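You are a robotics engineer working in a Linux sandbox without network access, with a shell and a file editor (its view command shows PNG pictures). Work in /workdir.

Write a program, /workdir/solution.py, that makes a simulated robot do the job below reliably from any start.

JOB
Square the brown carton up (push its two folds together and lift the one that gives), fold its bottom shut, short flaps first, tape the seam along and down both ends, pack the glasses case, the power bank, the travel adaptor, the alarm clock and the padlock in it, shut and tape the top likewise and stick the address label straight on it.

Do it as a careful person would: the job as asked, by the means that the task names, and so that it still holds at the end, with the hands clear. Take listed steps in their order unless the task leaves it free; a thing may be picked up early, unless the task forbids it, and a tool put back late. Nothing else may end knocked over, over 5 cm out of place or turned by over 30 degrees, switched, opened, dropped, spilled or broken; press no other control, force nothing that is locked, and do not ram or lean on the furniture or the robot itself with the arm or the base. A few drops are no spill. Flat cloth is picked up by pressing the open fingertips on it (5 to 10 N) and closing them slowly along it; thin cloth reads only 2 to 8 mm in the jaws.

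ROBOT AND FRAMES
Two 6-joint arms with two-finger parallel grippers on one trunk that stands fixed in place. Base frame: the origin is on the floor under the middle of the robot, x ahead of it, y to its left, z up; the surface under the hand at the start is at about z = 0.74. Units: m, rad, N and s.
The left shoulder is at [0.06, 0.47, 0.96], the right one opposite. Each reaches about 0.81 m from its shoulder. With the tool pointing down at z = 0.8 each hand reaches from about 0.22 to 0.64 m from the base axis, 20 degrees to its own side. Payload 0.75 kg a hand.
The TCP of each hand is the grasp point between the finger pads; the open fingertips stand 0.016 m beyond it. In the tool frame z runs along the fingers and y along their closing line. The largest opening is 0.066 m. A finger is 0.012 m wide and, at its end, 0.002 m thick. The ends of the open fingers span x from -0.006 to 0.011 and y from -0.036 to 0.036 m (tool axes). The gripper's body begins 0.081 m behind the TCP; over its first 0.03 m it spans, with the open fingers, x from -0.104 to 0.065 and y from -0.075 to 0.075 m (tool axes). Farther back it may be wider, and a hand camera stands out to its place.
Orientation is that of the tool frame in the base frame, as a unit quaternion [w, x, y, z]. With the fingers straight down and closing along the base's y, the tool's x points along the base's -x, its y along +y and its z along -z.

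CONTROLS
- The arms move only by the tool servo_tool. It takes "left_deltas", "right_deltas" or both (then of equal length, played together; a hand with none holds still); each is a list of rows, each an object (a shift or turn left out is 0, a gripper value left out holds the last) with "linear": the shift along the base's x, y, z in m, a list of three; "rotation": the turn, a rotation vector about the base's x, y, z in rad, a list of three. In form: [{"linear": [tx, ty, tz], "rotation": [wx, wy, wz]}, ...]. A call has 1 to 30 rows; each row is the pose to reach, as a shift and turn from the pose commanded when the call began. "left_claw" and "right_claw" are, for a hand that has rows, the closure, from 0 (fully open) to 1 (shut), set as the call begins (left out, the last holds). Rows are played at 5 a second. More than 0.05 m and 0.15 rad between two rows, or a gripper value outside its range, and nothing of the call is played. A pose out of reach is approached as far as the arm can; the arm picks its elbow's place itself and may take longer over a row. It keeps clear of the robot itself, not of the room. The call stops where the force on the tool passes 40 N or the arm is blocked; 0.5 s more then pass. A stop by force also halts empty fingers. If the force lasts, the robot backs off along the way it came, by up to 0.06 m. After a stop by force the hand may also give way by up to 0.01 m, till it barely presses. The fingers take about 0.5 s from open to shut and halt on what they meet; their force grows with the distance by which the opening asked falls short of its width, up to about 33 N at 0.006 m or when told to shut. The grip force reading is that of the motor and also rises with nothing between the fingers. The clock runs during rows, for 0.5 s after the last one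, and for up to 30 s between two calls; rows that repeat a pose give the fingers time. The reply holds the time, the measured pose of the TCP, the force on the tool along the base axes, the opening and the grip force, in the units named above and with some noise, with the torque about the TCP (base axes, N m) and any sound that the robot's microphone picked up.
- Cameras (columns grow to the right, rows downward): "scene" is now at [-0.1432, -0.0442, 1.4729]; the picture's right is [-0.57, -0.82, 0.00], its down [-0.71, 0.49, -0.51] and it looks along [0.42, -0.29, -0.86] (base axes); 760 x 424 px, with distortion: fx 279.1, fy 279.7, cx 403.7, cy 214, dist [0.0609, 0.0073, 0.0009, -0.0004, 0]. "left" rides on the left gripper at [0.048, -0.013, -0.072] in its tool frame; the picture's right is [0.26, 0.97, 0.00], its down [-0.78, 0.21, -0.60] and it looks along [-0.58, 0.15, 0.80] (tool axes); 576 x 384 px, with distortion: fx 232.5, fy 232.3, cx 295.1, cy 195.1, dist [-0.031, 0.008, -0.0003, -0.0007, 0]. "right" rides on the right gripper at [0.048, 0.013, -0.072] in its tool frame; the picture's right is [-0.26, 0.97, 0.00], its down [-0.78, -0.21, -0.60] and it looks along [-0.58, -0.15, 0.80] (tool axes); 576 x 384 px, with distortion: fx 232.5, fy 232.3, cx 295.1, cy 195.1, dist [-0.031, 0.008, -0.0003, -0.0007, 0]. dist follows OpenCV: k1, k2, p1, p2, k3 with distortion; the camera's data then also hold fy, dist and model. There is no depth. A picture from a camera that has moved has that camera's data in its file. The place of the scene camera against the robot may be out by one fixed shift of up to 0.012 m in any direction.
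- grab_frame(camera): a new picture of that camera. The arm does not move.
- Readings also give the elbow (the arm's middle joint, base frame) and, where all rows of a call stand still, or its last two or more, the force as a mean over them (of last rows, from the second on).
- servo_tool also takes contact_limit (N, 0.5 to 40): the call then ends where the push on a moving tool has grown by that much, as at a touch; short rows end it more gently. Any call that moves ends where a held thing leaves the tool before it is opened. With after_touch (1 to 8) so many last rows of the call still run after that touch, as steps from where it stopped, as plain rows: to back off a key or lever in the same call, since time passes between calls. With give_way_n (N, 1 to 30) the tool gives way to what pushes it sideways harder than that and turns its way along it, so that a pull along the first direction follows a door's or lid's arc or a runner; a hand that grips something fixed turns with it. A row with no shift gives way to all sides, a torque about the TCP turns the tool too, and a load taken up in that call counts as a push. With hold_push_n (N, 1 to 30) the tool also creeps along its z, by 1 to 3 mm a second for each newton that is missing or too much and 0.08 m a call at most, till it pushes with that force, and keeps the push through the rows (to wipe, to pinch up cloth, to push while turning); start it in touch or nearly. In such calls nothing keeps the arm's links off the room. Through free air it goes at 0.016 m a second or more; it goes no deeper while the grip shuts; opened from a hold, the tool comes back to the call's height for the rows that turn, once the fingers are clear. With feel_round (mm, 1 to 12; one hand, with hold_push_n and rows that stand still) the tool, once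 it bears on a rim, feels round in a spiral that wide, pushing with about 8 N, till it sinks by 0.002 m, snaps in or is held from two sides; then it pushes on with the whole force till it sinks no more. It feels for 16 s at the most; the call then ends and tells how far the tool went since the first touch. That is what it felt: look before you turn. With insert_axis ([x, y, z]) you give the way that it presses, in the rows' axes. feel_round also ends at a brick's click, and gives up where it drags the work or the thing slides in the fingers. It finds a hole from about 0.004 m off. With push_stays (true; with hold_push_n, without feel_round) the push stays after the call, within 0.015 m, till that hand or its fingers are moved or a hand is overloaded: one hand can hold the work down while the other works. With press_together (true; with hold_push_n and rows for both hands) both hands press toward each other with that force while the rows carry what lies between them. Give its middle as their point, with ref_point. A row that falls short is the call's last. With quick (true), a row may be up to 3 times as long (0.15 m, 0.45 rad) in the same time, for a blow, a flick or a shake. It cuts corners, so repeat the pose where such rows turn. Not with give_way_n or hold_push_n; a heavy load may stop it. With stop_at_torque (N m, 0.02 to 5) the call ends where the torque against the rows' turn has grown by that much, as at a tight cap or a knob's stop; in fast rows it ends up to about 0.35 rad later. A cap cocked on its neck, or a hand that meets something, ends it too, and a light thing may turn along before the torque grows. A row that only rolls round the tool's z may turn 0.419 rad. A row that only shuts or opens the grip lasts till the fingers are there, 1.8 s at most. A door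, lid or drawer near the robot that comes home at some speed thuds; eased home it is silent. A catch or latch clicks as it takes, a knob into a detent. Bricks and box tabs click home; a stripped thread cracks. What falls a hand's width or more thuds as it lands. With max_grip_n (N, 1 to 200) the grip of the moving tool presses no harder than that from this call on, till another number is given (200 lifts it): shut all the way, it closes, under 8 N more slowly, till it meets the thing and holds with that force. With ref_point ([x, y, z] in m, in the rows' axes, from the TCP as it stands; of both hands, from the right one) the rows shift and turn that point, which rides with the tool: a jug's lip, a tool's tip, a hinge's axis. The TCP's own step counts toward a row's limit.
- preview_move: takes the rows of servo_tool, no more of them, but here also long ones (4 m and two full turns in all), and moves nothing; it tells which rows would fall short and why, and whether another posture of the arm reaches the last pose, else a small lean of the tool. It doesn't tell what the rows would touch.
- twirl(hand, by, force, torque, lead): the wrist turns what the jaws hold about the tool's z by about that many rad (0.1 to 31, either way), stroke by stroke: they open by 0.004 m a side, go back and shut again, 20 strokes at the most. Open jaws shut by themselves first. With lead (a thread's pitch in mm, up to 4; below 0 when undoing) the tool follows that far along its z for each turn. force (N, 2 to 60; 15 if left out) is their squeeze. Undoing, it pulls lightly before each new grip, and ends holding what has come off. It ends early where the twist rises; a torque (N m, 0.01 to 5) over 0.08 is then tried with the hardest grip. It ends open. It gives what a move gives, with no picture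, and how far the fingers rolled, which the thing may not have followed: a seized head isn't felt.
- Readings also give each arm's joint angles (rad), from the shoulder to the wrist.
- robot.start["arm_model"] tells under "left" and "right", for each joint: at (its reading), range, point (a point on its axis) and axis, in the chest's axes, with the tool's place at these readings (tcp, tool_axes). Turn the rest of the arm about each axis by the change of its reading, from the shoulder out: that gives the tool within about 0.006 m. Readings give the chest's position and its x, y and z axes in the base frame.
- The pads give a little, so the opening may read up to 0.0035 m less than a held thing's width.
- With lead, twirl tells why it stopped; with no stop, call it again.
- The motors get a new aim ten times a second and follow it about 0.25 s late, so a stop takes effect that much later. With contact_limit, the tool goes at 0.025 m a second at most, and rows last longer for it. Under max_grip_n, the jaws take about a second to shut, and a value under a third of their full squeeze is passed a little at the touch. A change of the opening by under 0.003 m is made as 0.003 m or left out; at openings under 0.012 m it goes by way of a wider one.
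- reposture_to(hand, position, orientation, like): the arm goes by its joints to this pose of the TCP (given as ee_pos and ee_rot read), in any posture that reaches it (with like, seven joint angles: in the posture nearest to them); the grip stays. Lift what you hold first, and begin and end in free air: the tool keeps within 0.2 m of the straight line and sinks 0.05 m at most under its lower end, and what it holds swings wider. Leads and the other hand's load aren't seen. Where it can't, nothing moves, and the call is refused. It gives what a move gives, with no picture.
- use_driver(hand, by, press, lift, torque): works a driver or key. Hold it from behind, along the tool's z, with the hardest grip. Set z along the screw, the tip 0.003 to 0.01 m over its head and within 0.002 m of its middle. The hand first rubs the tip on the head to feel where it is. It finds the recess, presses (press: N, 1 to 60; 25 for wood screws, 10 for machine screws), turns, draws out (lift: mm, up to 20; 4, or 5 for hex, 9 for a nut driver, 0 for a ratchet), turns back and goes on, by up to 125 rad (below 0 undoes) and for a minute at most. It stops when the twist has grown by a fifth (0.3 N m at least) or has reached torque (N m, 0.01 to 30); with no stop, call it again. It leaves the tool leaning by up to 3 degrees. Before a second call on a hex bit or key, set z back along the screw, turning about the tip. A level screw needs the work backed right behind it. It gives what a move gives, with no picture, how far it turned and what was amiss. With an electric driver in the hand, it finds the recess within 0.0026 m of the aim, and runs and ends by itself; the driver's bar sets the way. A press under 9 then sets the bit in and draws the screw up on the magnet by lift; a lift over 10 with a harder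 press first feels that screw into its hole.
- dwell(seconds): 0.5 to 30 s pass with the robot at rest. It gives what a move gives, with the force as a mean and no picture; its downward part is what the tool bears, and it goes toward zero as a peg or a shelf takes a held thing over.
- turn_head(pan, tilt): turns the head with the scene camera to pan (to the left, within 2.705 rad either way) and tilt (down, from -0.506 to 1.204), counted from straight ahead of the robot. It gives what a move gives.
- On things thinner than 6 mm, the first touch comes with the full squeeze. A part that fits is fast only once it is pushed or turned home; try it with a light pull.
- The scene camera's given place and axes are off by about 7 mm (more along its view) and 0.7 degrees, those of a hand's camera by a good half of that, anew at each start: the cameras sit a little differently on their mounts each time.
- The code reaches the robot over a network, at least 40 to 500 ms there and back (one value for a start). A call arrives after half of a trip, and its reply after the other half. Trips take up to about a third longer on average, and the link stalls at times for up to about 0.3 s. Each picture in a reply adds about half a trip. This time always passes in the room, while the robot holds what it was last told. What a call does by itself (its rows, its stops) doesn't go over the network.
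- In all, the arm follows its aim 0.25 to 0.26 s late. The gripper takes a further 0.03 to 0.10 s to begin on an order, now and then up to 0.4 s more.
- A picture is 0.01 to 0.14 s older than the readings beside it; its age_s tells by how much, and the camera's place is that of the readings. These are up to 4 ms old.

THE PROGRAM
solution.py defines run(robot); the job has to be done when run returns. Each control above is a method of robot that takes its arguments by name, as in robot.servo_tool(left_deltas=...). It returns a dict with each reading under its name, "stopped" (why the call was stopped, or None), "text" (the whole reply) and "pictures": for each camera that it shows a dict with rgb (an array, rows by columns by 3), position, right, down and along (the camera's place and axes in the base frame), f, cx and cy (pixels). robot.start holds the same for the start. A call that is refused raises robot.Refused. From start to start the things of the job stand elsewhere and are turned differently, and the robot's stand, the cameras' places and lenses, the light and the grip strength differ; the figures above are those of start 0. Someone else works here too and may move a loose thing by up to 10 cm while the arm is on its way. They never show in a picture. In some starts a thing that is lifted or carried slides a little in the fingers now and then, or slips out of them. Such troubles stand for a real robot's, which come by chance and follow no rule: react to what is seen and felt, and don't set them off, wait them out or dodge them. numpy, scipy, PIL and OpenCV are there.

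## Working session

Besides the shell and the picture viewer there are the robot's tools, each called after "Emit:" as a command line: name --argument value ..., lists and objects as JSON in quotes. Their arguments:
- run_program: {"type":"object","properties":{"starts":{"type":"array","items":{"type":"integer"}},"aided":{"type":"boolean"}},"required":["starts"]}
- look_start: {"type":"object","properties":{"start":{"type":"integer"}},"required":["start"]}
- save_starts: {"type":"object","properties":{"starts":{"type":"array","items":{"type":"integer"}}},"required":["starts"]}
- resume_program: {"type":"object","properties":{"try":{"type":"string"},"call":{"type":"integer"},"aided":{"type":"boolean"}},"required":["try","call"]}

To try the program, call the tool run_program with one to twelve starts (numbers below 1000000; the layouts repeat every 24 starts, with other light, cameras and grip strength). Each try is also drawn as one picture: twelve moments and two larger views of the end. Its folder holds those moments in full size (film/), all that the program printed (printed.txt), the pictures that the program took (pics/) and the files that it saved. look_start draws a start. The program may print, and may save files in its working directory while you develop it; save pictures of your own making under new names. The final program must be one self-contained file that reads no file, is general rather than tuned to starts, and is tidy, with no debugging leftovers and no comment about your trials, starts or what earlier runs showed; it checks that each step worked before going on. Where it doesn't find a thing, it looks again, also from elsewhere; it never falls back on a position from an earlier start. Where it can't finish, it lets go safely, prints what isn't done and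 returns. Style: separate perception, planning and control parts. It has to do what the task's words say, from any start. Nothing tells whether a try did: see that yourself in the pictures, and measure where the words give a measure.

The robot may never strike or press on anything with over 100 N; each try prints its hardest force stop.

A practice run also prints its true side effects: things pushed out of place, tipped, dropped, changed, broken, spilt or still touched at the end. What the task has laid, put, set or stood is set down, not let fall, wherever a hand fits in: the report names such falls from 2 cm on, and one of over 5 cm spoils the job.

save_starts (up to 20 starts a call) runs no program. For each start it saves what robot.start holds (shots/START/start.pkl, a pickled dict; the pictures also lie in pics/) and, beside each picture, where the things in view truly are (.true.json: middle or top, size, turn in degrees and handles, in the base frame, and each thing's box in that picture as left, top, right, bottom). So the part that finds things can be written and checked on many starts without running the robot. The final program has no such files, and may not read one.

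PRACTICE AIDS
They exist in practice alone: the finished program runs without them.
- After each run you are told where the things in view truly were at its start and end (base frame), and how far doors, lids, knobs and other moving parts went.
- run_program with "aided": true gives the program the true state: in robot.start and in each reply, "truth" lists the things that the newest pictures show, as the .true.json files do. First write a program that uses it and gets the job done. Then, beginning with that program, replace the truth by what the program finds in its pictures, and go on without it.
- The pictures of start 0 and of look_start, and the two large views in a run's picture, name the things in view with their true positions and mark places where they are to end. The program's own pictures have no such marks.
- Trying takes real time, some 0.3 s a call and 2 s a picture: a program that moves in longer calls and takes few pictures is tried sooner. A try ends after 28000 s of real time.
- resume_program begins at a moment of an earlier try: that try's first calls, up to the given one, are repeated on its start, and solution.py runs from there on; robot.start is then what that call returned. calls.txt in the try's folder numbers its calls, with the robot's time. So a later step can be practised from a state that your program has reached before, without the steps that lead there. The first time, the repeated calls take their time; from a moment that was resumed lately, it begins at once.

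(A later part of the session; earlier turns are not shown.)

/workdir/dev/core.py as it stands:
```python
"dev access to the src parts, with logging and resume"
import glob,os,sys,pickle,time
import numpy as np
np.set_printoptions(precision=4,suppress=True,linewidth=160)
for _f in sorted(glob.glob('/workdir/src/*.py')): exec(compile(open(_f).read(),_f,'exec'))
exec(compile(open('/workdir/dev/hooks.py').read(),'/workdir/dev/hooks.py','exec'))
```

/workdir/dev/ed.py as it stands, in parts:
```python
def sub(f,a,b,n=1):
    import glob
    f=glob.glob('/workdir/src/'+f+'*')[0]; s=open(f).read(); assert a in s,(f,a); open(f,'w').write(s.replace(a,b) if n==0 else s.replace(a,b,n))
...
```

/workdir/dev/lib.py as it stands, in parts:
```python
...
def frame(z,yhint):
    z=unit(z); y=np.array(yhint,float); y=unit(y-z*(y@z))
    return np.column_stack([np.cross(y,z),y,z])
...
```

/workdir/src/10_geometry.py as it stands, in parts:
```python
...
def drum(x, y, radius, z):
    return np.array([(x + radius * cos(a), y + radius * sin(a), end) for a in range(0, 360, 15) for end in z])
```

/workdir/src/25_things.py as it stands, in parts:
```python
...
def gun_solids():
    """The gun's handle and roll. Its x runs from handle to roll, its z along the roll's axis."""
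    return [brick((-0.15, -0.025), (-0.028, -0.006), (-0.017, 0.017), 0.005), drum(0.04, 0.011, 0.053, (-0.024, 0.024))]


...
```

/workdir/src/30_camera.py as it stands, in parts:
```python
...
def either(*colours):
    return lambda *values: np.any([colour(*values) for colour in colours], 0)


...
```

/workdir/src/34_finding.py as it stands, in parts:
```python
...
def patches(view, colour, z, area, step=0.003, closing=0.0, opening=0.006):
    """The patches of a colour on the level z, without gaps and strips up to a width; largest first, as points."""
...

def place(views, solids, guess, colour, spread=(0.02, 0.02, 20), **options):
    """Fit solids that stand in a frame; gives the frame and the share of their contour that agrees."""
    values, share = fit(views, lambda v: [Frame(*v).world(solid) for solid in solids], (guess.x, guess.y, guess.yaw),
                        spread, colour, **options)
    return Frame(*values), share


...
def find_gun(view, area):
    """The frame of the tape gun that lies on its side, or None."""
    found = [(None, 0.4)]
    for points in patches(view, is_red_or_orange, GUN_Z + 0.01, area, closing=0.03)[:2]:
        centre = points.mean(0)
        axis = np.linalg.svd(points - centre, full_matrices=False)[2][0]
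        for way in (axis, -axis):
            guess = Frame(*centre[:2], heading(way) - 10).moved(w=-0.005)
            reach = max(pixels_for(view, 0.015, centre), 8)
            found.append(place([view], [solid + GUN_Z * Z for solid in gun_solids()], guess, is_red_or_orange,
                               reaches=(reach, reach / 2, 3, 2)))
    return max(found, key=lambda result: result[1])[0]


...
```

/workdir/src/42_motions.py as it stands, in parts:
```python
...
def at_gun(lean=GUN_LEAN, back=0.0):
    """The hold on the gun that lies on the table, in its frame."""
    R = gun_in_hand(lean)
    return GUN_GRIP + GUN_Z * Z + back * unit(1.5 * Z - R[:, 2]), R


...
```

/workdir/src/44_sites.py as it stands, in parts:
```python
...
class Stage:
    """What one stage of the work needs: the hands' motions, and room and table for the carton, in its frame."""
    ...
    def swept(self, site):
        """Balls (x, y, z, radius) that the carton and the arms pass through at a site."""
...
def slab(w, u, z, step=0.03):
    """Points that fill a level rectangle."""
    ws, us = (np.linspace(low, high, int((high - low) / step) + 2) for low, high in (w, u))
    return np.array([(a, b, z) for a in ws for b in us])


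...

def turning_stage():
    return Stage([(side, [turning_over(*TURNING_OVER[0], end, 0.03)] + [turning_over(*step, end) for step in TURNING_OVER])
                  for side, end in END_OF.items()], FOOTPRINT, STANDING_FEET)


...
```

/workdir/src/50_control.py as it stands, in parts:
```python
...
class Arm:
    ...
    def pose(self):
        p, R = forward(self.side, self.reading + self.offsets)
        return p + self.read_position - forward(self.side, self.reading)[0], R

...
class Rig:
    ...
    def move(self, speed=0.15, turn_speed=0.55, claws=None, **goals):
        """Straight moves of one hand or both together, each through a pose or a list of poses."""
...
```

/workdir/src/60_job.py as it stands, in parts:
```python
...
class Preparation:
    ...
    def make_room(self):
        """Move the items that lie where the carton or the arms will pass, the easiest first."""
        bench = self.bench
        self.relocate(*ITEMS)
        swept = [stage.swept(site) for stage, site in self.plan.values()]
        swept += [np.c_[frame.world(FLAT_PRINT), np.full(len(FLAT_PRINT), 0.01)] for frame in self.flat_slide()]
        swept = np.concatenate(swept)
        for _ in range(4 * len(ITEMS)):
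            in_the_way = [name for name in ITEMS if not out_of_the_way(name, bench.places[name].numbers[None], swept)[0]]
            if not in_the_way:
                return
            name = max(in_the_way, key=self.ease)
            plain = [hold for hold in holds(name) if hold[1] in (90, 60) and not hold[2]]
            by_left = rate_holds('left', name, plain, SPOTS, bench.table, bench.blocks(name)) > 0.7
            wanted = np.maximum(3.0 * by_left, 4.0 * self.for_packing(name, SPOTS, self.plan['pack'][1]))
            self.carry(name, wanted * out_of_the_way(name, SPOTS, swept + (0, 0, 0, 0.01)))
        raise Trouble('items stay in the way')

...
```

```bash
cd /workdir; cat src/64_shutting.py src/66_taping.py dev/hooks.py; cat dev/tsum dev/sum
```

```text
# ======================================================================== the job: shutting an end

# the flaps' angles (near, left, far, right): open, with the long flaps sprung halfway back, and shut
OPEN, FOLDED, SHUT = (0, 0, 0, 0), (40, 82, 40, 82), (90, 90, 90, 90)
HOLDING_DOWN = 16                      # the push that keeps all four flaps shut


class Shutting(Erecting):
    """Folds the four flaps at the carton's upper end, whose height is `top`, and keeps them held down."""

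    def find_standing(self, top, *expected, cameras=('scene',)):
        """Look at the standing carton, whose flaps are expected at one of these sets of angles; gives the angles."""
        _, (shear, *flaps), share = self.bench.fit_carton(
            lambda frame, shear, *upper: standing_carton(frame, top, upper, shear),
            [(*self.carton.numbers, 90, *flaps) for flaps in expected], (0.02, 0.02, 6, 3, 8, 8, 8, 8), cameras,
            reaches=(16, 10, 6, 3, 2))
        if share < 0.3:
            raise Trouble('the carton is not to be made out')
        return flaps

    def bring(self, stage, top, *expected):
        """Slide the standing carton to where a stage of the work can be done; gives the flaps' angles."""
        for _ in range(4):
            self.withdraw()
            flaps = self.find_standing(top, *expected)
            if self.suits(stage):
                return flaps
            self.shift(self.plan[stage][1], partial(beside_standing, top))
        raise Trouble('the carton does not slide into place')

    def fold_flaps(self, top, stage):
        """Fold the flaps in until they keep their order, with the short ones under the long ones."""
        for _ in range(5):
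            near, left, far, right = self.bring(stage, top, OPEN, (0, 55, 0, 55), (0, 78, 40, 78), FOLDED)
            if far < 22:
                self.fold_short_flaps(top, left, right)
                self.pin_short_flaps(top)
                self.find_standing(top, (near, 90, far, 90))
                self.fold_far_flap(top, far)
            elif near < 22:
                self.fold_near_flap(top, near)
            else:
                return
        raise Trouble('the flaps do not stay folded')

    def fold_short_flaps(self, top, *angles):
        """Fold both short flaps at once. The right one is overbent and let go, the left one stays held."""
        rig, frame = self.rig, self.carton
        runs = {side: np.linspace(first, last, 8) for side, first, last in zip(SIDES, angles, (97, 118))}
        ways = {side: frame.poses(on_short_flap(end, angle, top) for angle in runs[side]) for side, end in END_OF.items()}
        for side, end in END_OF.items():
            rig.travel(side, frame.pose(on_short_flap(end, runs[side][0], top, 0.035)), ways[side], claw=0)
        rig.move(0.05, **{side: way[0] for side, way in ways.items()})
        for number in range(1, 8):
            for side, end in END_OF.items():
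                rig.arms[side].push = -6 * flap_axes(end * frame.U, runs[side][number])[1]
            rig.move(0.05, **{side: way[number] for side, way in ways.items()})
        rig.wait(5)
        rig.right.push, rig.left.push = ZERO, -5 * Z
        rig.move(0.06, left=ways['left'][-1], right=frame.poses(
            [on_short_flap(-1, 95, top), on_short_flap(-1, 70, top), on_short_flap(-1, 70, top, 0.03),
             shifted(on_short_flap(-1, 70, top, 0.03), 0.05 * Z - 0.04 * Y)]))

    def pin_short_flaps(self, top):
        """Hold both short flaps flat with the right hand alone."""
        rig = self.rig
        self.find_standing(top, (0, 97, 0, 70))
        frame = self.carton
        rig.travel('right', frame.pose(fork(top, 0.12, -0.02)), [frame.pose(fork(top, 0))], margin=0.01)
        rig.move(0.06, right=frame.pose(fork(top, 0.04, -0.012)))
        rig.right.push = -3 * Z
        rig.move(0.03, right=frame.poses([fork(top, 0, -0.012), fork(top, 0)]))
        rig.right.push, rig.left.push = -5 * Z, ZERO
        aside = shifted(on_short_flap(1, 90, top, 0.025), 0.11 * Y)
        rig.move(0.05, left=frame.poses([on_short_flap(1, 90, top, 0.015), aside]), right=frame.pose(fork(top, -0.004)))

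    def pinch(self, side, angle, top):
        """Take the left corner of the far (+1) or near (-1) flap."""
        rig, frame = self.rig, self.carton
        rig.travel('left', frame.pose(pinching(side, angle, top, 0.165)),
                   frame.poses(pinching(side, a, top) for a in (angle, 50, 78)), claw=0.4, margin=0.015)
        rig.move(0.05, left=frame.pose(pinching(side, angle, top)))
        rig.grip('left', 1, 6, max_grip_n=20)

    def swing(self, side, angles, top, thrust):
        """Fold a pinched flap; the thrust toward its crease keeps the carton from sliding."""
        for angle in angles:
            along, out = flap_axes(side * self.carton.W, angle)
            self.rig.left.push = -6 * out - thrust * cos(angle) * along
            self.rig.move(0.03, left=self.carton.pose(pinching(side, angle, top)))

    def let_flap_go(self, side, top):
        """Let a pinched flap spring back between the open jaws, once its crease has given."""
        rig = self.rig
        rig.wait(4)
        rig.left.push = rig.left.push / 2
        rig.grip('left', 0.75, 3)
        rig.left.push = ZERO
        rig.move(0.05, left=self.carton.poses([pinching(side, 60, top), pinching(side, 45, top), pinching(side, 45, top, 0.165)]))

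    def fold_far_flap(self, top, angle):
        """Fold the far flap over the short ones, which the right hand holds down until it covers them."""
        rig = self.rig
        self.pinch(1, angle, top)
        self.swing(1, np.linspace(angle, 48, 5)[1:], top, 9)
        rig.right.push = ZERO
        rig.move(0.08, right=self.carton.poses([fork(top, 0.05), shifted(fork(top, 0.14), -0.03 * X),
                                                shifted(fork(top, 0.14, -0.12), -0.03 * X)]))
        self.swing(1, (64, 78), top, 8)
        self.let_flap_go(1, top)

    def fold_near_flap(self, top, angle):
        self.pinch(-1, angle, top)
        self.rig.press(4, left=-12 * Z)
        self.swing(-1, angle + (78 - angle) * vec(0.13, 0.28, 0.45, 0.7, 1), top, 13)
        self.let_flap_go(-1, top)

    def hold_shut(self, top, stage):
        """Press the near flap down with the right hand, then both long flaps with the left, which stays on them."""
        rig = self.rig
        near, _, far, _ = self.bring(stage, top, FOLDED)
        frame = self.carton
        rig.travel('right', frame.pose(pressing_near_flap(near, top, 0.04)), [frame.pose(pressing_near_flap(90, top))], claw=0)
        rig.move(0.05, right=frame.pose(pressing_near_flap(near, top)))
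        for angle in np.linspace(near, 90, 4)[1:]:
            rig.right.push = -3 * flap_axes(-frame.W, angle)[1] - 5 * Z
            rig.move(0.04, right=frame.pose(pressing_near_flap(angle, top)))
        rig.press(2, right=-14 * Z)
        far = self.find_standing(top, (90, 90, far, 90))[2]
        frame, over = self.carton, straddling(far, top, 0.025)
        rig.travel('left', frame.pose(shifted(over, 0.06 * Y + 0.02 * Z)), [frame.pose(straddling(90, top))], claw=0,
                   margin=0.015)
        rig.move(0.05, left=frame.poses([over, straddling(far, top)]))
        for angle in np.linspace(far, 90, 4)[1:]:
            rig.left.push = -6 * flap_axes(frame.W, angle)[1] - 1.5 * Z
            rig.move(0.04, left=frame.pose(straddling(angle, top)))
        rig.press(6, left=-HOLDING_DOWN * Z)
        rig.right.push = ZERO
        rig.move(0.06, right=shifted(rig.right.aim, 0.08 * Z - 0.04 * frame.W))
        self.withdraw('right')
        self.find_standing(top, SHUT)


# ======================================================================== the job: taping an end

Line = namedtuple('Line', 'frame top')             # the seam, placed as the hand with the gun has to aim for it


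class Taping(Shutting):
    """Tapes the seam while the left hand holds the flaps down."""

    def take_gun(self):
        rig, bench, arm = self.rig, self.bench, self.rig.right
        frame = bench.find('gun', bench.look())
        if frame is None:
            raise Trouble('the tape gun is not to be seen')
        bench.note('gun', frame)
        rig.travel('right', frame.pose(at_gun(back=0.08)), [frame.pose(at_gun())], claw=0)
        rig.move(0.08, right=frame.pose(at_gun(back=0.04)))
        seen = bench.find('gun', bench.look('right'), frame)
        if seen is None or frame.gap(seen)[0] > 0.02 or frame.gap(seen)[1] > 10:
            raise Trouble('the tape gun is not where it was')
        grasp = seen.pose(at_gun())
        rig.move(0.05, right=[seen.pose(at_gun(back=0.03)), grasp])
        rig.grip('right', 1, 6, max_grip_n=200)
        if not 0.014 < arm.opening < 0.028:
            raise Trouble('the fingers missed the tape gun')
        hand = gun_in_hand(GUN_DROOP)
        arm.load, arm.held = (GUN_MASS, (GUN_CENTRE - GUN_GRIP) @ hand), gun_balls()
        arm.push_point = (ROLLER - GUN_GRIP) @ hand
        arm.taken = 'gun', seen, seen.pose(at_gun(GUN_DROOP))
        bench.note('gun', None)
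        rig.move(0.08, right=shifted(grasp, 0.1 * Z))

    def sight(self, top):
        """Rest the roller on the near flap and see how it stands to the seam."""
        rig, arm, beside = self.rig, self.rig.right, self.carton.moved(w=-0.04)
        rig.travel('right', beside.pose(taping(-0.1, 0.05, 15, top)), self.carton.poses(taping_way(top)), margin=0.015)
        arm.push = -3.5 * Z
        rig.move(0.03, right=beside.pose(taping(-0.1, 0.01, 15, top)))
        view, (p, R) = self.bench.look(), arm.pose
        felt = p + R @ arm.push_point
        seam, roller = find_seam(view, self.carton, top), find_roller(view, felt, R @ gun_in_hand(GUN_DROOP).T)
        arm.push = ZERO
        rig.move(0.06, right=beside.pose(taping(-0.1, 0.04, 15, top)))
        if seam is None or roller is None:
            raise Trouble('the seam and the roller are not to be made out')
        self.bench.note('carton', seam, standing_carton(seam, top, SHUT))
        error = felt - view.on_level(view.project(roller), top + ROLLER_RADIUS)[0]
        print('SIGHT', seam, error @ seam.R)
        return Line(Frame(*(seam.origin + error)[:2], seam.yaw), top + error[2])

    def roll(self, line, steps):
        """Take the roller through steps; the left hand pushes the other way, so that the carton stays."""
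        rig = self.rig
        for u, height, tilt, along, up in steps:
            rig.right.push, rig.left.push = along * line.frame.U + up * Z, rig.left.push * Z - 0.7 * along * line.frame.U
            rig.move(0.03 if along or up else 0.05, 0.4, right=line.frame.pose(taping(u, height, tilt, line.top)), left=rig.left.aim)

    def stick(self, line, place):
        """Press the tape on at a place, if need be harder and a little aside; gives the line on which it took, or None."""
        for aside, harder in ((0, 1), (0, 1.35), (0.007, 1.3), (-0.007, 1.3), (0.013, 1.6), (-0.013, 1.6), (0, 1.9)):
            trial = Line(line.frame.moved(w=aside), line.top)
            if aside:
                self.roll(trial, [place * (1, 1, 1, -0.3, -0.3)])
            self.roll(trial, [place * (1, 1, 1, harder, harder)])
            if self.rig.heard('rip'):
                print('STUCK', place[:2], aside, harder)
                return trial
        return None

    def anchor(self, top):
        """Move the left hand out of the gun's way, to the far left corner."""
        rig = self.rig
        rig.press(left=ZERO)
        rig.move(0.06, claws={'left': 0.8}, left=[shifted(rig.left.aim, 0.025 * Z + 0.02 * self.carton.U),
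                                                  *self.carton.poses([anchoring(top, 0.02), anchoring(top)])])
        rig.press(3, left=-12 * Z)

    def tape(self, top):
        rig = self.rig
        line = self.sight(top)
        rig.sounds.clear()
        for number, place in enumerate(TAPE_PLACES):
            if number == 9:
                self.anchor(top)
            self.roll(line, TAPE_LEADS.get(number, ()))
            line = self.stick(line, place) or line
        rig.heard('snap')
        for tilt in range(-52, -15, 7):
            self.roll(line, [(0.1405, -0.05, tilt, -3.5, 0)])
            if rig.heard('snap'):
                break
        self.roll(line, [(0.175, -0.045, tilt, 0, 0)])
        rig.move(0.1, right=line.frame.poses([taping(0.175, 0.06, -35, top), taping(-0.1, 0.08, 0, top)]))
        rig.press(left=ZERO)
        rig.move(0.06, left=self.carton.pose(shifted(anchoring(top, 0.04), 0.06 * Y)))


import os,sys,glob,pickle,time
class Dev: n=0; truth={}; clock=0; quiet=False; job=None
_call=Rig.call
def _logged(s,control,**a):
    Dev.n+=1; r=_call(s,control,**a); Dev.clock=r.get('clock',Dev.clock)
    for t in r.get('truth',[]): Dev.truth[t['name']]=dict(t,n=Dev.n)
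    if control in('servo_tool','reposture_to'):
        for k in SIDES:
            if k+'_deltas' in a or a.get('hand')==k:
                h=s.arms[k]; p,R=h.pose; dp,dR=h.aim
                print(f"[{Dev.n} t={Dev.clock:.0f}] {k[0]} p={p.round(3)} e={((p-dp)*1000).round().astype(int)} re={deg(rotvec_of(R@dR.T)).round().astype(int)} f={np.round(r[k+'_wrist_force']).astype(int)} op={h.opening}")
    for l in r['text'].split('\n'):
        if l.startswith(('heard','stopped')) or 'leant' in l: print('   >>',Dev.n,l[:150])
    if control=='grab_frame':
        c=a['camera']; os.makedirs('my',exist_ok=True); p=r['pictures'][c]; name=f'my/{Dev.n:03d}_{c}'; cv2.imwrite(name+'.png',p['rgb'][:,:,::-1])
        pickle.dump({'pic':{k:v for k,v in p.items() if k!='rgb'},'truth':r.get('truth'),'arms':{k:dict(s.arms[k].__dict__) for k in SIDES},'scene_error':s.scene_error},open(name+'.pkl','wb'))
    return r
Rig.call=_logged
def save(rig):
    os.makedirs('st',exist_ok=True); rb=rig.robot; rig.robot=None
    pickle.dump((Dev.job or rig,Dev.n,Dev.truth),open(f'st/{Dev.n}.pk','wb')); rig.robot=rb
def _saving(f):
    def g(s,*a,**k):
        try: return f(s,*a,**k)
        finally: save(s)
    return g
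for _n in('play','reposture','wait'): setattr(Rig,_n,_saving(getattr(Rig,_n)))
def flaps(*only):
    out=[]; o2=[]
    for n,t in Dev.truth.items():
        if t['n']!=Dev.n: continue
        if 'now' in t:
            if abs(t['now'])>0.5: out.append(f"{n.replace('brown carton ','').replace(' flap','').replace(' wall','').replace(' bottom','B').replace(' top','T')}={t['now']:g}")
        elif n=='brown carton' or any(o in n for o in only) or ('tape' in n and 'gun' not in n): o2.append(f"{n.split()[-1]} {t.get('centre',t.get('top'))} yaw {t.get('yaw')} tilt {t.get('tilt')}")
    print('    T',' '.join(sorted(out)),'|','; '.join(o2))
def see(rig,c='scene',*only):
    rig.call('grab_frame',camera=c); flaps(*only); save(rig)
def begin(robot,state=None):
    sys.stdout=open('log.txt','w',buffering=1); rig=Rig(robot)
    if state:
        f=glob.glob(f"/workdir/runs/{state[0]:03d}_*{state[2] if len(state)>2 else str()}/st/{state[1]}.pk*")[0]; d=pickle.load(open(f,'rb'))
        if f.endswith('pk'):
            o,Dev.n,Dev.truth=d; getattr(o,'rig',o).robot=robot; return o
        Dev.n,Dev.truth=d['n'],d['truth']
        for k,h in rig.arms.items(): e=d[k]; h.offsets=e['off']; h.commanded=e['cp'],e['cR']; h.posture=e['dq']; h.direction=e['dir']; h.reading=e['q']; h.read_position=e['rp']; h.opening=e['open']
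        rig.right.mount=np.r_[rad([-0.41,-0.37,0.13]),0.0047,0.0001,-0.0033]; rig.left.mount=np.r_[rad([-0.14,-0.25,0.33]),0,-0.0003,0.0044]
    return rig
def errs(j):
    o=[]
    for k,f in j.bench.places.items():
        t=Dev.truth.get({'label':'address label','carton':'brown carton left wall','gun':'tape gun'}.get(k,k))
        if t and f and k!='carton':
            c=f.moved(w=0.0135*(k=='padlock')); o.append(f"{k.split()[-1][:4]} {((c.origin-t['centre'])[:2]*1000).round().astype(int)} {wrap(f.yaw-t['yaw'],90):.0f}")
    print('ERR',Dev.n,'; '.join(o))
_solve=Calibration.solve
def _s(s):
    r=_solve(s); print('CAL share',round(r,2)); return r
Calibration.solve=_s
_plan_move=plan_move
def plan_move(name,*a):
    c=_plan_move(name,*a); print('MOVE',name,c.side,c.hold,c.spot); return c
def ctruth():
    T=Dev.truth; o={}
    for k,t in T.items():
        if 'now' in t and t['n']>=Dev.n-1: o[k.replace('brown carton ','').replace(' flap','').replace(' wall','').replace(' bottom','B').replace(' top','T')]=t['now']
    t=T.get('brown carton'); s=f"{t['centre']} yaw {t['yaw']+90:.1f} tilt {t.get('tilt')}" if t and t['n']>=Dev.n-1 else ''
    return s+' '+' '.join(f'{k}={v:g}' for k,v in o.items() if abs(v)>0.5)
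_fc=Bench.fit_carton
def _fit(s,*a,**k):
    r=_fc(s,*a,**k); print('FIT',Dev.n,r[0],np.round(r[1],1),round(r[2],2),'| T',ctruth()); return r
Bench.fit_carton=_fit
def steps(robot,cls,todo,state=None):
    import traceback
    j=begin(robot,state)
    if state: j.__class__=cls
    else: j=cls(robot)
    Dev.job=j
    try:
        for s in todo:
            print('STEP',getattr(s,'__name__',s),Dev.n); save(j.rig)
            if isinstance(s,str): j.attempt(getattr(j,s))
            else: s(j)
        print('DONE',Dev.n); save(j.rig)
    except Exception: print('FAILED',Dev.n,''.join(traceback.format_exc().splitlines(True)[-12:]))
Dev.watch=None
def _watching(f):
    def g(s,*a,**k):
        r=f(s,*a,**k)
        if Dev.watch:
            for c in Dev.watch: s.call('grab_frame',camera=c)
            print('  T',ctruth())
        return r
    return g
Rig.move=_watching(Rig.move); Rig.wait=_watching(Rig.wait)
def watch(*c):
    def f(j): Dev.watch=c
    return f
def fin(j): Dev.watch=None; j.withdraw(); j.rig.call('grab_frame',camera='scene'); print('  T',ctruth())

def gtruth(j):
    T=Dev.truth; t=T.get('red tape gun'); b=T.get('brown carton inside') 
    if not t or t['n']!=Dev.n or not j.rig.right.taken: return ''
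    p,R=j.rig.right.pose; G=R@gun_in_hand(GUN_DROOP).T
    c=vec(*t['centre']); a=unit(c-vec(*t['handles'][0])); Gt=spin(np.cross(unit(G@vec(0.0939,0.0179,0)),a))@G; rt=c+Gt@ROLLER
    F=Frame(*b['top'][:2],wrap(b['yaw']+90,180)) if b and b['n']==Dev.n else j.carton
    return f"roller {(F.local(rt)*1000).round()} box {F} z {b['top'][2] if b else 0} {'' if b and b['n']==Dev.n else 'old'}"
_w2=Rig.move
def _mv(s,*a,**k):
    r=_w2(s,*a,**k)
    if Dev.watch and Dev.job.rig.right.taken and Dev.job.rig.right.taken[0]=='gun': print('  G',gtruth(Dev.job))
    return r
Rig.move=_mv
#!/bin/bash
grep -vE '^  T|\] l p|^    [a-z~^]|^ *[~^]' /workdir/runs/$1*/log.txt | sed -e 's/ p=\[[^]]*\]//' -e 's/ re=\[[^]]*\]//' -e 's/ f=\[[^]]*\]//' -e 's/ t=[0-9]*//' | awk '/^\[/{l=$0; next} /heard/{h=h $0; next} {print l h, $0; l=""; h=""}' | tr -s ' ' | cut -c1-190
#!/bin/bash
# dev/sum RUN [regex]
for d in /workdir/runs/$1*; do echo "== $(basename $d)"; grep -vE '^\[|^    [a-z~^]|^ *[~^]' $d/log.txt | grep -E "${2:-.}" | cut -c1-${3:-200}; done
```

```bash
cd /workdir; cat src/30_camera.py; cat dev/ed.py
```

```text
# ======================================================================== perception: pictures

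class View:
    """A picture, and the true place of the camera that took it."""

    def __init__(self, picture, arm=None):
        self.rgb = picture['rgb'].astype(np.float32)
        self.focal, self.centre = vec(picture['f'], picture['fy']), vec(picture['cx'], picture['cy'])
        self.dist = vec(*picture['dist'])
        self.told = vec(*picture['position']), np.array([picture['right'], picture['down'], picture['along']]).T
        self.position, self.axes = self.told
        self.side, self.reading = (arm.side, arm.reading) if arm else (None, None)
        self.table_colour = None       # how this camera renders the table top

    def correct(self, mount, offsets=None):
        """Place the camera, given its turn and shift on its mount and the arm's joint offsets."""
        position, axes = self.told
        if self.side is None:
            self.position, self.axes = position + mount[3:], spin(mount[:3]) @ axes
        else:
            (p0, R0), (p, R) = forward(self.side, self.reading), forward(self.side, self.reading + offsets)
            self.position = p + R @ (R0.T @ (position - p0) + mount[3:])
            self.axes, self.hand = R @ spin(mount[:3]) @ R0.T @ axes, (p, R)
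        return self

    def project(self, points):
        local = (points - self.position) @ self.axes
        x, y = np.moveaxis(np.clip(local[..., :2] / np.maximum(local[..., 2:], 1e-3), -2, 2), -1, 0)
        k1, k2, p1, p2, k3 = self.dist
        r = x * x + y * y
        gain = 1 + r * (k1 + r * (k2 + r * k3))
        return self.centre + self.focal * np.stack([x * gain + 2 * p1 * x * y + p2 * (r + 2 * x * x),
                                                    y * gain + 2 * p2 * x * y + p1 * (r + 2 * y * y)], -1)

    def rays(self, pixels):
        flat = cv2.undistortPoints(((pixels - self.centre) / self.focal).reshape(-1, 1, 2), np.eye(3), self.dist)
        return flat.reshape(-1, 2) @ self.axes[:, :2].T + self.axes[:, 2]

    def on_level(self, pixels, z):
        """Where the rays through these pixels meet the level z."""
        rays = self.rays(pixels)
        return self.position + rays * ((z - self.position[2]) / np.minimum(rays[:, 2:], -1e-6))

    def inside(self, pixels, border=2):
        return ((pixels > border) & (pixels < vec(*self.rgb.shape[1::-1]) - 1 - border)).all(-1)

    def colours(self, pixels):
        """Colours relative to the table's, as red over green, blue over green and brightness (logarithms)."""
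        r, g, b = np.moveaxis(np.log((sample(self.rgb, pixels) + 4) / (self.table_colour + 4)), -1, 0)
        return r - g, b - g, g

    def shows(self, colour, points):
        """Which of these points are in the picture and have this colour there."""
        pixels = self.project(points)
        return self.inside(pixels) & colour(*self.colours(pixels))


def sample(image, pixels):
    """An image's values at any array of pixels."""
    flat = pixels.reshape(-1, 2).astype(np.float32)
    table = np.resize(flat, (len(flat) // 1024 + 1, 1024, 2))
    values = cv2.remap(image, table, None, cv2.INTER_LINEAR).reshape(-1, *image.shape[2:])[:len(flat)]
    return values.reshape(pixels.shape[:-1] + image.shape[2:])


def level_grid(x, y, z, step):
    return np.stack(np.meshgrid(np.arange(*x, step), np.arange(*y, step), z, indexing='ij'), -1)[:, :, 0]


def table_colour(views):
    """The colour of the table top, which is the bluest large area ahead of the robot."""
    colours = []
    for view in views:
        pixels = view.project(level_grid((0.3, 0.8), (-0.8, 0.3), TABLE_Z, 0.01))
        colours.append(sample(view.rgb, pixels[view.inside(pixels)]))
    colours = np.concatenate(colours)
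    colours = colours[colours.min(1) > 75]
    blueness = np.log(colours[:, 2] / colours[:, 0])
    return np.median(colours[np.abs(blueness - np.percentile(blueness, 85)) < 0.05], 0)


def is_table(r, b, light):
    return (np.abs(r) < 0.09) & (b > -0.1) & (b < 0.15) & (light > -0.55)


def is_board(r, b, light):
    return (r > 0.22) & (b < -0.28) & (b > -1.1) & (r < 0.16 - 0.7 * b) & (light > -1.5)


def is_dark(r, b, light):
    grey = (np.abs(r - 0.17) < 0.1) & (np.abs(b + 0.1) < 0.1)
    return grey & (light < -0.35) | (np.abs(r - 0.14) < 0.2) & (np.abs(b + 0.1) < 0.2) & (light < -0.8) | (light < -1.5)


def is_white(r, b, light):
    return (np.abs(r - 0.16) < 0.09) & (np.abs(b + 0.13) < 0.11) & (light > -0.12)


def is_purple(r, b, light):
    return (r > 0.3) & (b > 0.22)


def is_navy(r, b, light):
    return (r < -0.2) & (b > 0.13)


def is_green(r, b, light):
    return (r < -0.13) & (b < -0.25)


def is_pale_green(r, b, light):
    return (r < 0.12) & (b < -0.1) & (light > -0.1)


def is_brass(r, b, light):
    return (r > 0.15) & (r < 0.1 - 0.42 * b) & (b < -0.75)


def is_red_or_orange(r, b, light):
    return (r > 0.5) & (r > 0.25 - 0.35 * b) & (b < 0.1)


def is_tape(r, b, light):
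    return (r > 0.42) & (b < -0.8)


def either(*colours):
    return lambda *values: np.any([colour(*values) for colour in colours], 0)


# ======================================================================== perception: fitting shapes

def entry_depth(solid, origin, rays):
    """How far along each ray a convex solid begins; inf where the ray misses it."""
    planes = ConvexHull(solid).equations
    slope = rays @ planes[:, :3].T
    depth = -(planes[:, :3] @ origin + planes[:, 3]) / np.where(slope == 0, 1e-12, slope)
    near, far = np.where(slope < 0, depth, 0).max(1), np.where(slope >= 0, depth, np.inf).min(1)
    return np.where(near < far, near, np.inf)


class Outline:
    """Points on the visible contours of convex solids, each matched with an edge in a picture.

    The edge has the solids' colour on its inner side. One with the colour `cover` on its outer side is taken for
    something in front. Contours within the silhouette count only with `inner`.
    """

    def __init__(self, view, solids, colour, reach, cover=is_dark, inner=False):
        self.view = view
        corners = np.concatenate(solids)
        self.ends, self.share, owner = self.spread(view, solids)
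        points = self.points(corners)
        pixels = view.project(points)
        along = view.project(points + 1e-4 * (corners[self.ends[:, 1]] - corners[self.ends[:, 0]])) - pixels
        self.normals = along[:, ::-1] * (1, -1) / (norm(along, axis=1, keepdims=True) + 1e-12)
        keep = view.inside(pixels, 4) & ((points - view.position) @ view.axes[:, 2] > 0.03)
        within = np.zeros(len(points), bool)
        if len(solids) > 1 and len(points):
            rays, beside = points - view.position, view.rays(pixels + 2.5 * self.normals)
            for i, solid in enumerate(solids):
                keep &= (owner == i) | (entry_depth(solid, view.position, rays) > 1 - 0.002 / norm(rays, axis=1))
                within |= (owner != i) & np.isfinite(entry_depth(solid, view.position, beside))
        keep &= inner | ~within
        self.expected = keep.sum()
        offsets = self.search(pixels[keep], self.normals[keep], within[keep], colour, cover, reach)
        keep[keep] = np.isfinite(offsets)
        self.ends, self.share, self.normals = self.ends[keep], self.share[keep], self.normals[keep]
        self.found = pixels[keep] + offsets[np.isfinite(offsets), None] * self.normals

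    @staticmethod
    def spread(view, solids):
        """For points spread round each solid's contour: the corners they lie between, where, and the solid."""
        ends, share, owner, first = [], [], [], 0
        for number, solid in enumerate(solids):
            directions = np.r_[[ZERO], solid - view.position]
            hull = ConvexHull(directions)
            touching = (hull.simplices == 0).any(1)
            pairs = np.sort(hull.simplices[touching])[:, 1:] - 1
            directions = directions[1:] / norm(directions[1:], axis=1, keepdims=True)
            backward = (np.cross(*directions[pairs.T]) * hull.equations[touching, :3]).sum(1) > 0
            pairs[backward] = pairs[backward, ::-1]
            lengths = np.r_[0, np.cumsum(norm(directions[pairs[:, 0]] - directions[pairs[:, 1]], axis=1))]
            marks = np.linspace(0, lengths[-1], int(np.clip(lengths[-1] * view.focal[0] / 4, 0, 150)), endpoint=False)
            place = np.interp(marks + lengths[-1] / 400, lengths, np.arange(len(lengths)))
            ends.append(first + pairs[place.astype(int)])
            share.append(place % 1)
            owner.append(np.full(len(place), number))
            first += len(solid)
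        return np.concatenate(ends), np.concatenate(share), np.concatenate(owner)

    def search(self, pixels, normals, within, colour, cover, reach):
        """The offset along each normal of the likeliest edge; nan where there is none."""
        steps = np.arange(-reach - 3, reach + 3.1, 0.5)
        lines = pixels[:, None] + steps[:, None] * normals[:, None]
        tangents = normals[:, None, ::-1] * (1, -1)
        rgb = sum(sample(self.view.rgb, lines + k * tangents) for k in (-1, 0, 1)) / (3 * self.view.table_colour)
        change = rgb[:, 8:-4] - rgb[:, 4:-8]
        level = change.mean(-1, keepdims=True)
        strength = np.hypot(norm(change - level, axis=-1), level[..., 0] * np.where(within, 1, 0.3)[:, None])
        values = self.view.colours(lines)
        own, covered = colour(*values), cover(*values) | ~self.view.inside(lines, 0)
        fits = own[:, 1:-11] & ~covered[:, 12:] & ~covered[:, 11:-1] & (within[:, None] | ~own[:, 11:-1])
        before, here, after = strength[:, :-2], strength[:, 1:-1], strength[:, 2:]
        peaks = fits[:, 1:-1] & (here > before) & (here >= after) & (here > 0.03)
        score = peaks * np.minimum(here, 0.25) / (1 + (steps[7:-7] / reach) ** 2 * 2)
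        best = np.arange(len(score)), score.argmax(1)
        bend = np.minimum(before[best] - 2 * here[best] + after[best], -1e-9)
        return np.where(score[best] > 0, steps[7:-7][best[1]] + 0.25 * (before[best] - after[best]) / bend, np.nan)

    def points(self, corners):
        a, b = corners[self.ends[:, 0]], corners[self.ends[:, 1]]
        return a + self.share[:, None] * (b - a)

    def errors(self, corners):
        """How many pixels the solids with these corners lie from the matched edges."""
        return ((self.view.project(self.points(corners)) - self.found) * self.normals).sum(1)


def improve(errors, values, prior, spread, tolerance, rounds=4):
    """Robust Gauss-Newton steps on errors(values), with values drawn toward a prior of this spread."""
    for _ in range(rounds):
        now = errors(values)
        slopes = np.array([errors(values + 0.01 * step) - now for step in np.diag(spread)]).T / 0.01
        weights = 1 / (1 + (now / tolerance) ** 2) ** 2 / (1.5 * tolerance) ** 2
        matrix = slopes.T @ (weights[:, None] * slopes) + np.eye(len(values))
        values = values - spread * np.linalg.solve(matrix, slopes.T @ (weights * now) + (values - prior) / spread)
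    return values


def fit(views, shape, guess, spread, colour, reaches=(8, 5, 3, 2), **options):
    """Fit the solids shape(values) to the views; gives the values and the share of the contour that agrees."""
    values, spread = vec(*guess), vec(*spread)
    for reach in reaches:
        outlines = [Outline(view, shape(values), colour, reach, **options) for view in views]

        def errors(trial):
            corners = np.concatenate(shape(trial))
            return np.concatenate([outline.errors(corners) for outline in outlines])

        values = improve(errors, values, vec(*guess), spread, reach / 2, 3)
    return values, (np.abs(errors(values)) < 1.2).sum() / max(sum(outline.expected for outline in outlines), 1)


def sub(f,a,b,n=1):
    import glob
    f=glob.glob('/workdir/src/'+f+'*')[0]; s=open(f).read(); assert a in s,(f,a); open(f,'w').write(s.replace(a,b) if n==0 else s.replace(a,b,n))
def redef(f,name,new):
    "replace a top-level def/class or a method"
    import glob,re
    f=glob.glob('/workdir/src/'+f+'*')[0]; L=open(f).read().split('\n')
    i=[k for k,l in enumerate(L) if re.match(r'\s*(def|class) '+name+r'\b',l)][0]; ind=len(L[i])-len(L[i].lstrip()); j=i+1
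    while j<len(L) and (not L[j].strip() or len(L[j])-len(L[j].lstrip())>ind): j+=1
    while not L[j-1].strip(): j-=1
    if not new:
        while j<len(L) and not L[j].strip(): j+=1
    open(f,'w').write('\n'.join(L[:i]+(new.strip('\n').split('\n') if new else [])+L[j:]))
```

```bash
cd /workdir; cat > tmp/e.py <<'E'
import sys; sys.path.insert(0,'dev')
from ed import *
sub('25','drum(0.04, 0.011, 0.053, (-0.024, 0.024))','drum(0.04, 0.011, 0.055, (-0.024, 0.0245))')
sub('34',"""    found = [(None, 0.4)]
    for points in patches(view, is_red_or_orange, GUN_Z""","""    found, colour = [(None, 0.33)], either(is_red_or_orange, is_tape)
    for points in patches(view, is_red_or_orange, GUN_Z""")
sub('34',"guess, is_red_or_orange,\n","guess, colour,\n")
sub('66',"""        rig.move(0.08, right=frame.pose(at_gun(back=0.04)))
""","""        rig.move(0.08, right=frame.pose(at_gun(back=0.06)))
""")
sub('60',"""        swept = np.concatenate(swept)
""","""        swept = np.concatenate(swept + [gun_stage().swept(bench.places['gun'])])
""")
sub('44',"def turning_stage():","""def gun_stage():
    return Stage([('right', [at_gun(back=0.08), at_gun(), at_gun(GUN_DROOP)])], slab((-0.15, 0.16), (-0.06, 0.06), GUN_Z), ())


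def turning_stage():""")
E
python3 tmp/e.py; grep -n "feet" src/44_sites.py | head; cat tmp/g1.py | head -30
```

```text
6:    def __init__(self, motions, body, feet):
8:        self.body, self.feet = body, np.array([(w, u, TABLE_Z) for w, u in feet])
11:        both = Stage([], np.r_[self.body, other.body], np.r_[self.feet, other.feet][:, :2])
18:        feet = origin[:, None] + self.feet @ R.swapaxes(1, 2)
19:        score = -Block(BASE, table[:2], table[2:4], (0, 2)).distance(feet).max(1) / 0.02
import sys; sys.path.insert(0,'/workdir/dev')
from core import *
def load(run,n):
    f=glob.glob(f'/workdir/runs/{run}*/my/{n}*.pkl')[0]; d=pickle.load(open(f,'rb')); arms={}
    for k,e in d['arms'].items(): a=Arm(k); a.__dict__.update(e); arms[k]=a
    pic=dict(d['pic'],rgb=cv2.imread(f[:-3]+'png')[:,:,::-1]); c=f[:-4].split('_')[-1]
    v=View(pic).correct(d['scene_error']) if c=='scene' else View(pic,arms[c]).correct(arms[c].mount,arms[c].offsets)
    return v,arms,{t['name']:t for t in d['truth'] or []}
def gun_frame(pose,lean=GUN_DROOP):
    G=pose[1]@gun_in_hand(lean).T; return pose[0]-G@GUN_GRIP,G
if __name__=='__main__':
    v,arms,T=load(sys.argv[1],sys.argv[2]); t=T['red tape gun']; o,G=gun_frame(arms['right'].pose)
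    print('centre err in gun frame',(vec(*t['centre'])-o)@G,'handle',(vec(*t['handles'][0])-o)@G,'should be',[-0.0939,-0.0179,0],t['foot_top_z'],'roller model',o+G@ROLLER)
```

Emit:
resume_program --try "097_start14" --call 227 --aided true

```text
start 14: the program ran to its end; ended at 873 s after 151 calls; force stops 0; side effects: none; picture: runs/104_start14/film.png
truly, at the start (base frame, m): brown carton middle [0.497, -0.145, 0.742], turned -90.0 degrees; glasses case middle [0.437, 0.213, 0.757], turned -2.0 degrees; brown carton inside top [0.455, -0.145, 0.841], turned -90.0 degrees; power bank middle [0.427, 0.128, 0.751], turned 3.0 degrees; travel adaptor middle [0.559, 0.03, 0.759], turned -88.0 degrees; alarm clock middle [0.487, 0.043, 0.752], turned -95.0 degrees; padlock middle [0.41, 0.307, 0.749], turned -45.0 degrees; address label middle [0.63, 0.168, 0.815], turned -90.0 degrees; brown carton left bottom flap middle [0.403, -0.117, 0.749], turned to 0.0 degrees (shut 90.0, open 0.0); brown carton front bottom flap middle [0.399, -0.145, 0.742], turned to 0.0 degrees (shut 90.0, open 0.0); label feeder middle [0.648, 0.168, 0.777], turned -90.0 degrees; brown carton left wall middle [0.497, -0.117, 0.749], turned to 2.0 degrees (shut 90.0, open 0.0); brown carton back bottom flap middle [0.399, -0.34, 0.752], turned to 0.0 degrees (shut 90.0, open 0.0); brown carton right bottom flap middle [0.403, -0.368, 0.745], turned to -0.0 degrees (shut 90.0, open 0.0)
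truly, at the end (base frame, m): brown carton middle [0.346, -0.316, 0.886], turned -56.0 degrees; glasses case middle [0.437, 0.213, 0.757], turned -2.0 degrees; brown carton inside top [0.428, -0.26, 0.929], turned -56.0 degrees; power bank middle [0.503, 0.319, 0.751], turned 0.0 degrees; travel adaptor middle [0.613, 0.315, 0.759], turned -153.0 degrees; alarm clock middle [0.44, -0.67, 0.752], turned -97.0 degrees; padlock middle [0.41, 0.307, 0.749], turned -45.0 degrees; address label middle [0.63, 0.168, 0.815], turned -90.0 degrees; brown carton front bottom flap middle [0.387, -0.288, 0.935], turned to 90.1 degrees (shut 90.0, open 0.0)
truly, parts that move: brown carton left bottom flap turns from 90 (shut) to 0 (open) degrees: 0 at the start, 0 to 90 on the way, 89.9 at the end; brown carton front bottom flap turns from 90 (shut) to 0 (open) degrees: 0 at the start, 0 to 90.3 on the way, 90.1 at the end; brown carton left wall turns from 90 (shut) to 0 (open) degrees: 2 at the start, 2 to 90.2 on the way, 90.2 at the end; brown carton back bottom flap turns from 90 (shut) to 0 (open) degrees: 0 at the start, 0 to 90.3 on the way, 90.1 at the end; brown carton right bottom flap turns from 90 (shut) to 0 (open) degrees: -0 at the start, -0 to 90 on the way, 90 at the end; brown carton left top flap turns from 90 (shut) to 0 (open) degrees: -0 at the start, -0 to -0 on the way, -0 at the end; brown carton back wall turns from 90 (shut) to 0 (open) degrees: 89.9 at the start, 89.8 to 89.9 on the way, 89.8 at the end; brown carton front top flap turns from 90 (shut) to 0 (open) degrees: 1.3 at the start, -1.5 to 2.4 on the way, 1.1 at the end
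```

```bash
cd /workdir; dev/tsum 104 | tail -n 90
```

```text
 STEP replan 227
 {'tape bottom': (0.4200, -0.2550, 30.0), 'shut bottom': (0.4400, -0.2250, 22.0), 'stand up': (0.4400, -0.2100, 14.0), 'square': (0.4800, -0.1050, 2.0), 'turn over': (0.4300, -0.2250, 14.0),
 STEP hold 227
[229] r e=[-1 -1 -1] op=0.0657 FIT 230 (0.4290, -0.1907, 24.6) [90. 44. 82. 40.1 82.4] 0.83 | T [0.335, -0.235, 0.886] yaw 24.0 tilt 90 
[245] r e=[1 0 1] op=0.0657 FIT 246 (0.4188, -0.2546, 30.7) [89.8 41.1 82.4 40. 83.9] 0.76 | T [0.331, -0.308, 0.886] yaw 30.0 tilt 90 frontB=43.7 rightB=87.3
[252] r e=[-1 -1 0] op=0.0657 FIT 253 (0.4223, -0.2527, 30.3) [90.3 90. 90. 39.9 90.4] 0.64 | T [0.335, -0.305, 0.886] yaw 30.0 tilt 90 leftB=90 frontB=90.2 left=90.2 backB=38.8 rightB=90 fr
[261] r e=[1 0 0] op=0.0657 FIT 262 (0.4164, -0.2556, 30.6) [90. 89.9 90. 89.8 90.7] 0.55 | T [0.329, -0.309, 0.886] yaw 30.0 tilt 90 leftB=90 frontB=90.2 left=90.2 backB=90.2 rightB=90 fron
 STEP gun 262
[269] r e=[ 0 1 -2] op=0.022 STEP f 269
 STEP tape 269
[271] r e=[0 1 3] op=0.022 G roller [-44. -99. 947.] box (0.4160, -0.2590, 30.0) z 0.929 
[274] r e=[0 0 1] op=0.022 G roller [ -42. -103. 967.] box (0.4160, -0.2590, 30.0) z 0.929 
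 SIGHT (0.4142, -0.2518, 30.6) [0.0062 0.0014 0.0005]
[276] r e=[0 0 1] op=0.022 G roller [ 3. -153. 964.] box (0.4160, -0.2590, 30.0) z 0.929 
[278] r e=[-1 1 1] op=0.022 G roller [ -1. -149. 894.] box (0.4160, -0.2590, 30.0) z 0.929 
[280] r e=[ 0 -4 -1] op=0.022 >> 280 heard: rip G roller [ -2. -140. 891.] box (0.4160, -0.2590, 30.0) z 0.929 
[282] r e=[ 0 -8 0] op=0.0223 G roller [ -0. -140. 887.] box (0.4160, -0.2590, 30.0) z 0.929 
 STUCK [-0.1405 -0.036 ] 0 1
[284] r e=[-1 -3 -2] op=0.0229 >> 284 heard: rip G roller [ -1. -141. 903.] box (0.4160, -0.2590, 30.0) z 0.929 
 STUCK [-0.1405 -0.011 ] 0 1
[286] r e=[ 1 -1 -1] op=0.0229 G roller [ 4. -145. 918.] box (0.4160, -0.2590, 30.0) z 0.929 
[288] r e=[ 1 -1 -2] op=0.0223 G roller [ 2. -140. 941.] box (0.4160, -0.2590, 30.0) z 0.929 
[290] r e=[ 1 1 -1] op=0.022 G roller [ 3. -110. 946.] box (0.4160, -0.2590, 30.0) z 0.929 
[292] r e=[-1 0 8] op=0.022 >> 292 heard: rip G roller [ 4. -108. 946.] box (0.4160, -0.2580, 30.0) z 0.929 
 STUCK [-0.115 0.012] 0 1
[294] r e=[ 0 -1 8] op=0.022 >> 294 heard: rip G roller [ 3. -89. 947.] box (0.4170, -0.2580, 30.0) z 0.929 
 STUCK [-0.0965 0.012 ] 0 1
[296] r e=[ 0 -1 8] op=0.022 >> 296 heard: rip G roller [ 3. -69. 947.] box (0.4170, -0.2580, 30.0) z 0.929 
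 STUCK [-0.0751 0.012 ] 0 1
[298] r e=[ 1 -1 8] op=0.022 >> 298 heard: rip G roller [ 2. -48. 947.] box (0.4170, -0.2580, 30.0) z 0.929 
 STUCK [-0.0536 0.012 ] 0 1
[300] r e=[ 0 -1 8] op=0.022 >> 300 heard: rip G roller [ 1. -25. 947.] box (0.4170, -0.2580, 30.0) z 0.929 
 STUCK [-0.0322 0.012 ] 0 1
[302] r e=[ 0 -2 8] op=0.022 >> 302 heard: rip G roller [ 1. -6. 947.] box (0.4170, -0.2580, 30.0) z 0.929 
 STUCK [-0.0107 0.012 ] 0 1
[304] r e=[ 3 -2 8] op=0.022 >> 304 heard: rip G roller [ 4. 11. 947.] box (0.4170, -0.2580, 30.0) z 0.929 
 STUCK [0.0107 0.012 ] 0 1
 G roller [ 3. 12. 947.] box (0.4170, -0.2580, 30.0) z 0.929 
[310] r e=[ 3 -1 8] op=0.022 >> 310 heard: rip G roller [ 3. 37. 947.] box (0.4170, -0.2580, 30.0) z 0.929 
 STUCK [0.0322 0.012 ] 0 1
[312] r e=[2 0 8] op=0.022 >> 312 heard: rip G roller [ 2. 57. 947.] box (0.4170, -0.2580, 30.0) z 0.929 
 STUCK [0.0536 0.012 ] 0 1
[314] r e=[2 1 7] op=0.022 >> 314 heard: rip G roller [ 1. 75. 948.] box (0.4170, -0.2580, 30.0) z 0.929 
 STUCK [0.0751 0.012 ] 0 1
[316] r e=[ 2 -1 5] op=0.022 >> 316 heard: rip G roller [ 2. 90. 948.] box (0.4170, -0.2580, 30.0) z 0.929 
 STUCK [0.0965 0.012 ] 0 1
[318] r e=[ 2 -1 4] op=0.022 >> 318 heard: rip G roller [ -0. 104. 948.] box (0.4142, -0.2518, 30.6) z 0.929 old
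 STUCK [0.115 0.012] 0 1
[320] r e=[-1 -1 2] op=0.022 G roller [ -3. 119. 951.] box (0.4142, -0.2518, 30.6) z 0.929 old
[322] r e=[-1 -1 1] op=0.022 G roller [ -6. 146. 949.] box (0.4170, -0.2580, 30.0) z 0.929 
[324] r e=[ 0 -2 3] op=0.022 G roller [ -6. 146. 920.] box (0.4170, -0.2580, 30.0) z 0.929 
[326] r e=[ 1 -3 -1] op=0.0226 G roller [ -8. 138. 913.] box (0.4170, -0.2580, 30.0) z 0.929 
[328] r e=[ 5 -5 -1] op=0.0229 >> 328 heard: rip G roller [ -6. 139. 908.] box (0.4170, -0.2580, 30.0) z 0.929 
 STUCK [ 0.1405 -0.013 ] 0 1.35
[330] r e=[ 6 -6 2] op=0.0229 G roller [ -7. 141. 884.] box (0.4170, -0.2580, 30.0) z 0.929 
[332] r e=[ 5 -7 -1] op=0.0232 G roller [ -7. 138. 882.] box (0.4170, -0.2580, 30.0) z 0.929 
[334] r e=[-2 2 1] op=0.0232 G roller [ 5. 153. 880.] box (0.4170, -0.2580, 30.0) z 0.929 
[336] r e=[ 9 -6 1] op=0.0232 G roller [ 2. 140. 883.] box (0.4180, -0.2580, 30.0) z 0.929 
[338] r e=[-5 2 -1] op=0.0232 G roller [-15. 155. 879.] box (0.4180, -0.2580, 30.0) z 0.929 
[340] r e=[ 7 -7 -3] op=0.0232 G roller [-13. 139. 879.] box (0.4180, -0.2580, 31.0) z 0.929 
[342] r e=[-3 0 3] op=0.0232 G roller [ 10. 155. 880.] box (0.4180, -0.2580, 31.0) z 0.929 
[344] r e=[ 9 -7 1] op=0.0232 G roller [ 10. 138. 883.] box (0.4180, -0.2580, 31.0) z 0.929 
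[346] r e=[-5 3 0] op=0.0232 G roller [-17. 158. 877.] box (0.4180, -0.2580, 31.0) z 0.929 
[348] r e=[ 10 -11 -3] op=0.0232 G roller [-20. 141. 881.] box (0.4280, -0.2600, 34.0) z 0.929 
[350] r e=[ 10 -12 -1] op=0.0232 G roller [-11. 140. 883.] box (0.4280, -0.2600, 34.0) z 0.929 
[352] r e=[ 7 -7 -1] op=0.0232 G roller [ -5. 148. 870.] box (0.4280, -0.2600, 34.0) z 0.929 
[354] r e=[ 7 -6 -1] op=0.0223 G roller [ -2. 140. 876.] box (0.4280, -0.2600, 34.0) z 0.929 
[356] r e=[ 5 -5 -2] op=0.0223 G roller [ -2. 146. 873.] box (0.4280, -0.2600, 34.0) z 0.929 
[358] r e=[ 0 -2 1] op=0.0223 G roller [ -2. 137. 876.] box (0.4142, -0.2518, 30.6) z 0.929 old
[360] r e=[-3 2 3] op=0.0223 G roller [ -1. 145. 877.] box (0.4142, -0.2518, 30.6) z 0.929 old
[362] r e=[-5 5 7] op=0.0223 G roller [ 1. 164. 882.] box (0.4280, -0.2600, 34.0) z 0.929 
[364] r e=[-1 1 1] op=0.0223 G roller [ -1. 183. 881.] box (0.4142, -0.2518, 30.6) z 0.929 old
[366] r e=[ 0 -2 2] op=0.0223 >> 366 heard: snap G roller [ -15. -79. 1008.] box (0.4280, -0.2600, 34.0) z 0.929 
 G roller [ -13. -81. 1008.] box (0.4280, -0.2600, 34.0) z 0.929 
 STEP f 370
 STEP back 370
[375] r e=[ 0 0 -1] op=0.0378 STEP fin 375
[377] r e=[ 1 -1 -2] op=0.066 DONE 378
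```

```bash
cd /workdir; cat dev/view.py; ls runs/104_start14/ runs/104_start14/film; cat runs/104_start14/printed.txt | tail -5
```

```text
import sys,glob,os,cv2
sys.path.insert(0,'/workdir/tmp'); from mont import *
# view.py run [cols] [scale] [filter...]
def last(): return sorted(glob.glob('/workdir/runs/*'),key=os.path.getmtime)[-1]
run=sys.argv[1]; run=last() if run=='last' else glob.glob(f'/workdir/runs/{run}*')[0]
cols=int(sys.argv[2]); sc=float(sys.argv[3]); flt=sys.argv[4:]
crop=None
if flt and flt[0].startswith('c:'): crop=list(map(int,flt[0][2:].split(','))); flt=flt[1:]
ims=[]
for f in sorted(glob.glob(run+'/my/*.png')):
    b=os.path.basename(f)
    if flt and not any(x in b for x in flt): continue
    i=cv2.imread(f)
    if 'scene' in b:
        if crop: i=i[crop[1]:crop[3],crop[0]:crop[2]]; i=cv2.resize(i,None,fx=576/i.shape[1],fy=576/i.shape[1],interpolation=cv2.INTER_CUBIC)
    else: i=cv2.rotate(i,cv2.ROTATE_180)
    i=i.copy(); cv2.putText(i,b[:-4],(4,16),0,0.55,(0,0,255),2); ims.append(i)
cv2.imwrite('/workdir/tmp/v.png',montage(ims,cols,sc)); print(run,len(ims))
runs/104_start14/:
calls.txt
film
film.png
log.txt
my
pics
printed.txt
solution.py
st

runs/104_start14/film:
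00_616s.png
01_700s.png
02_734s.png
03_749s.png
04_764s.png
05_784s.png
06_801s.png
07_814s.png
08_825s.png
09_832s.png
10_842s.png
11_873s.png
```

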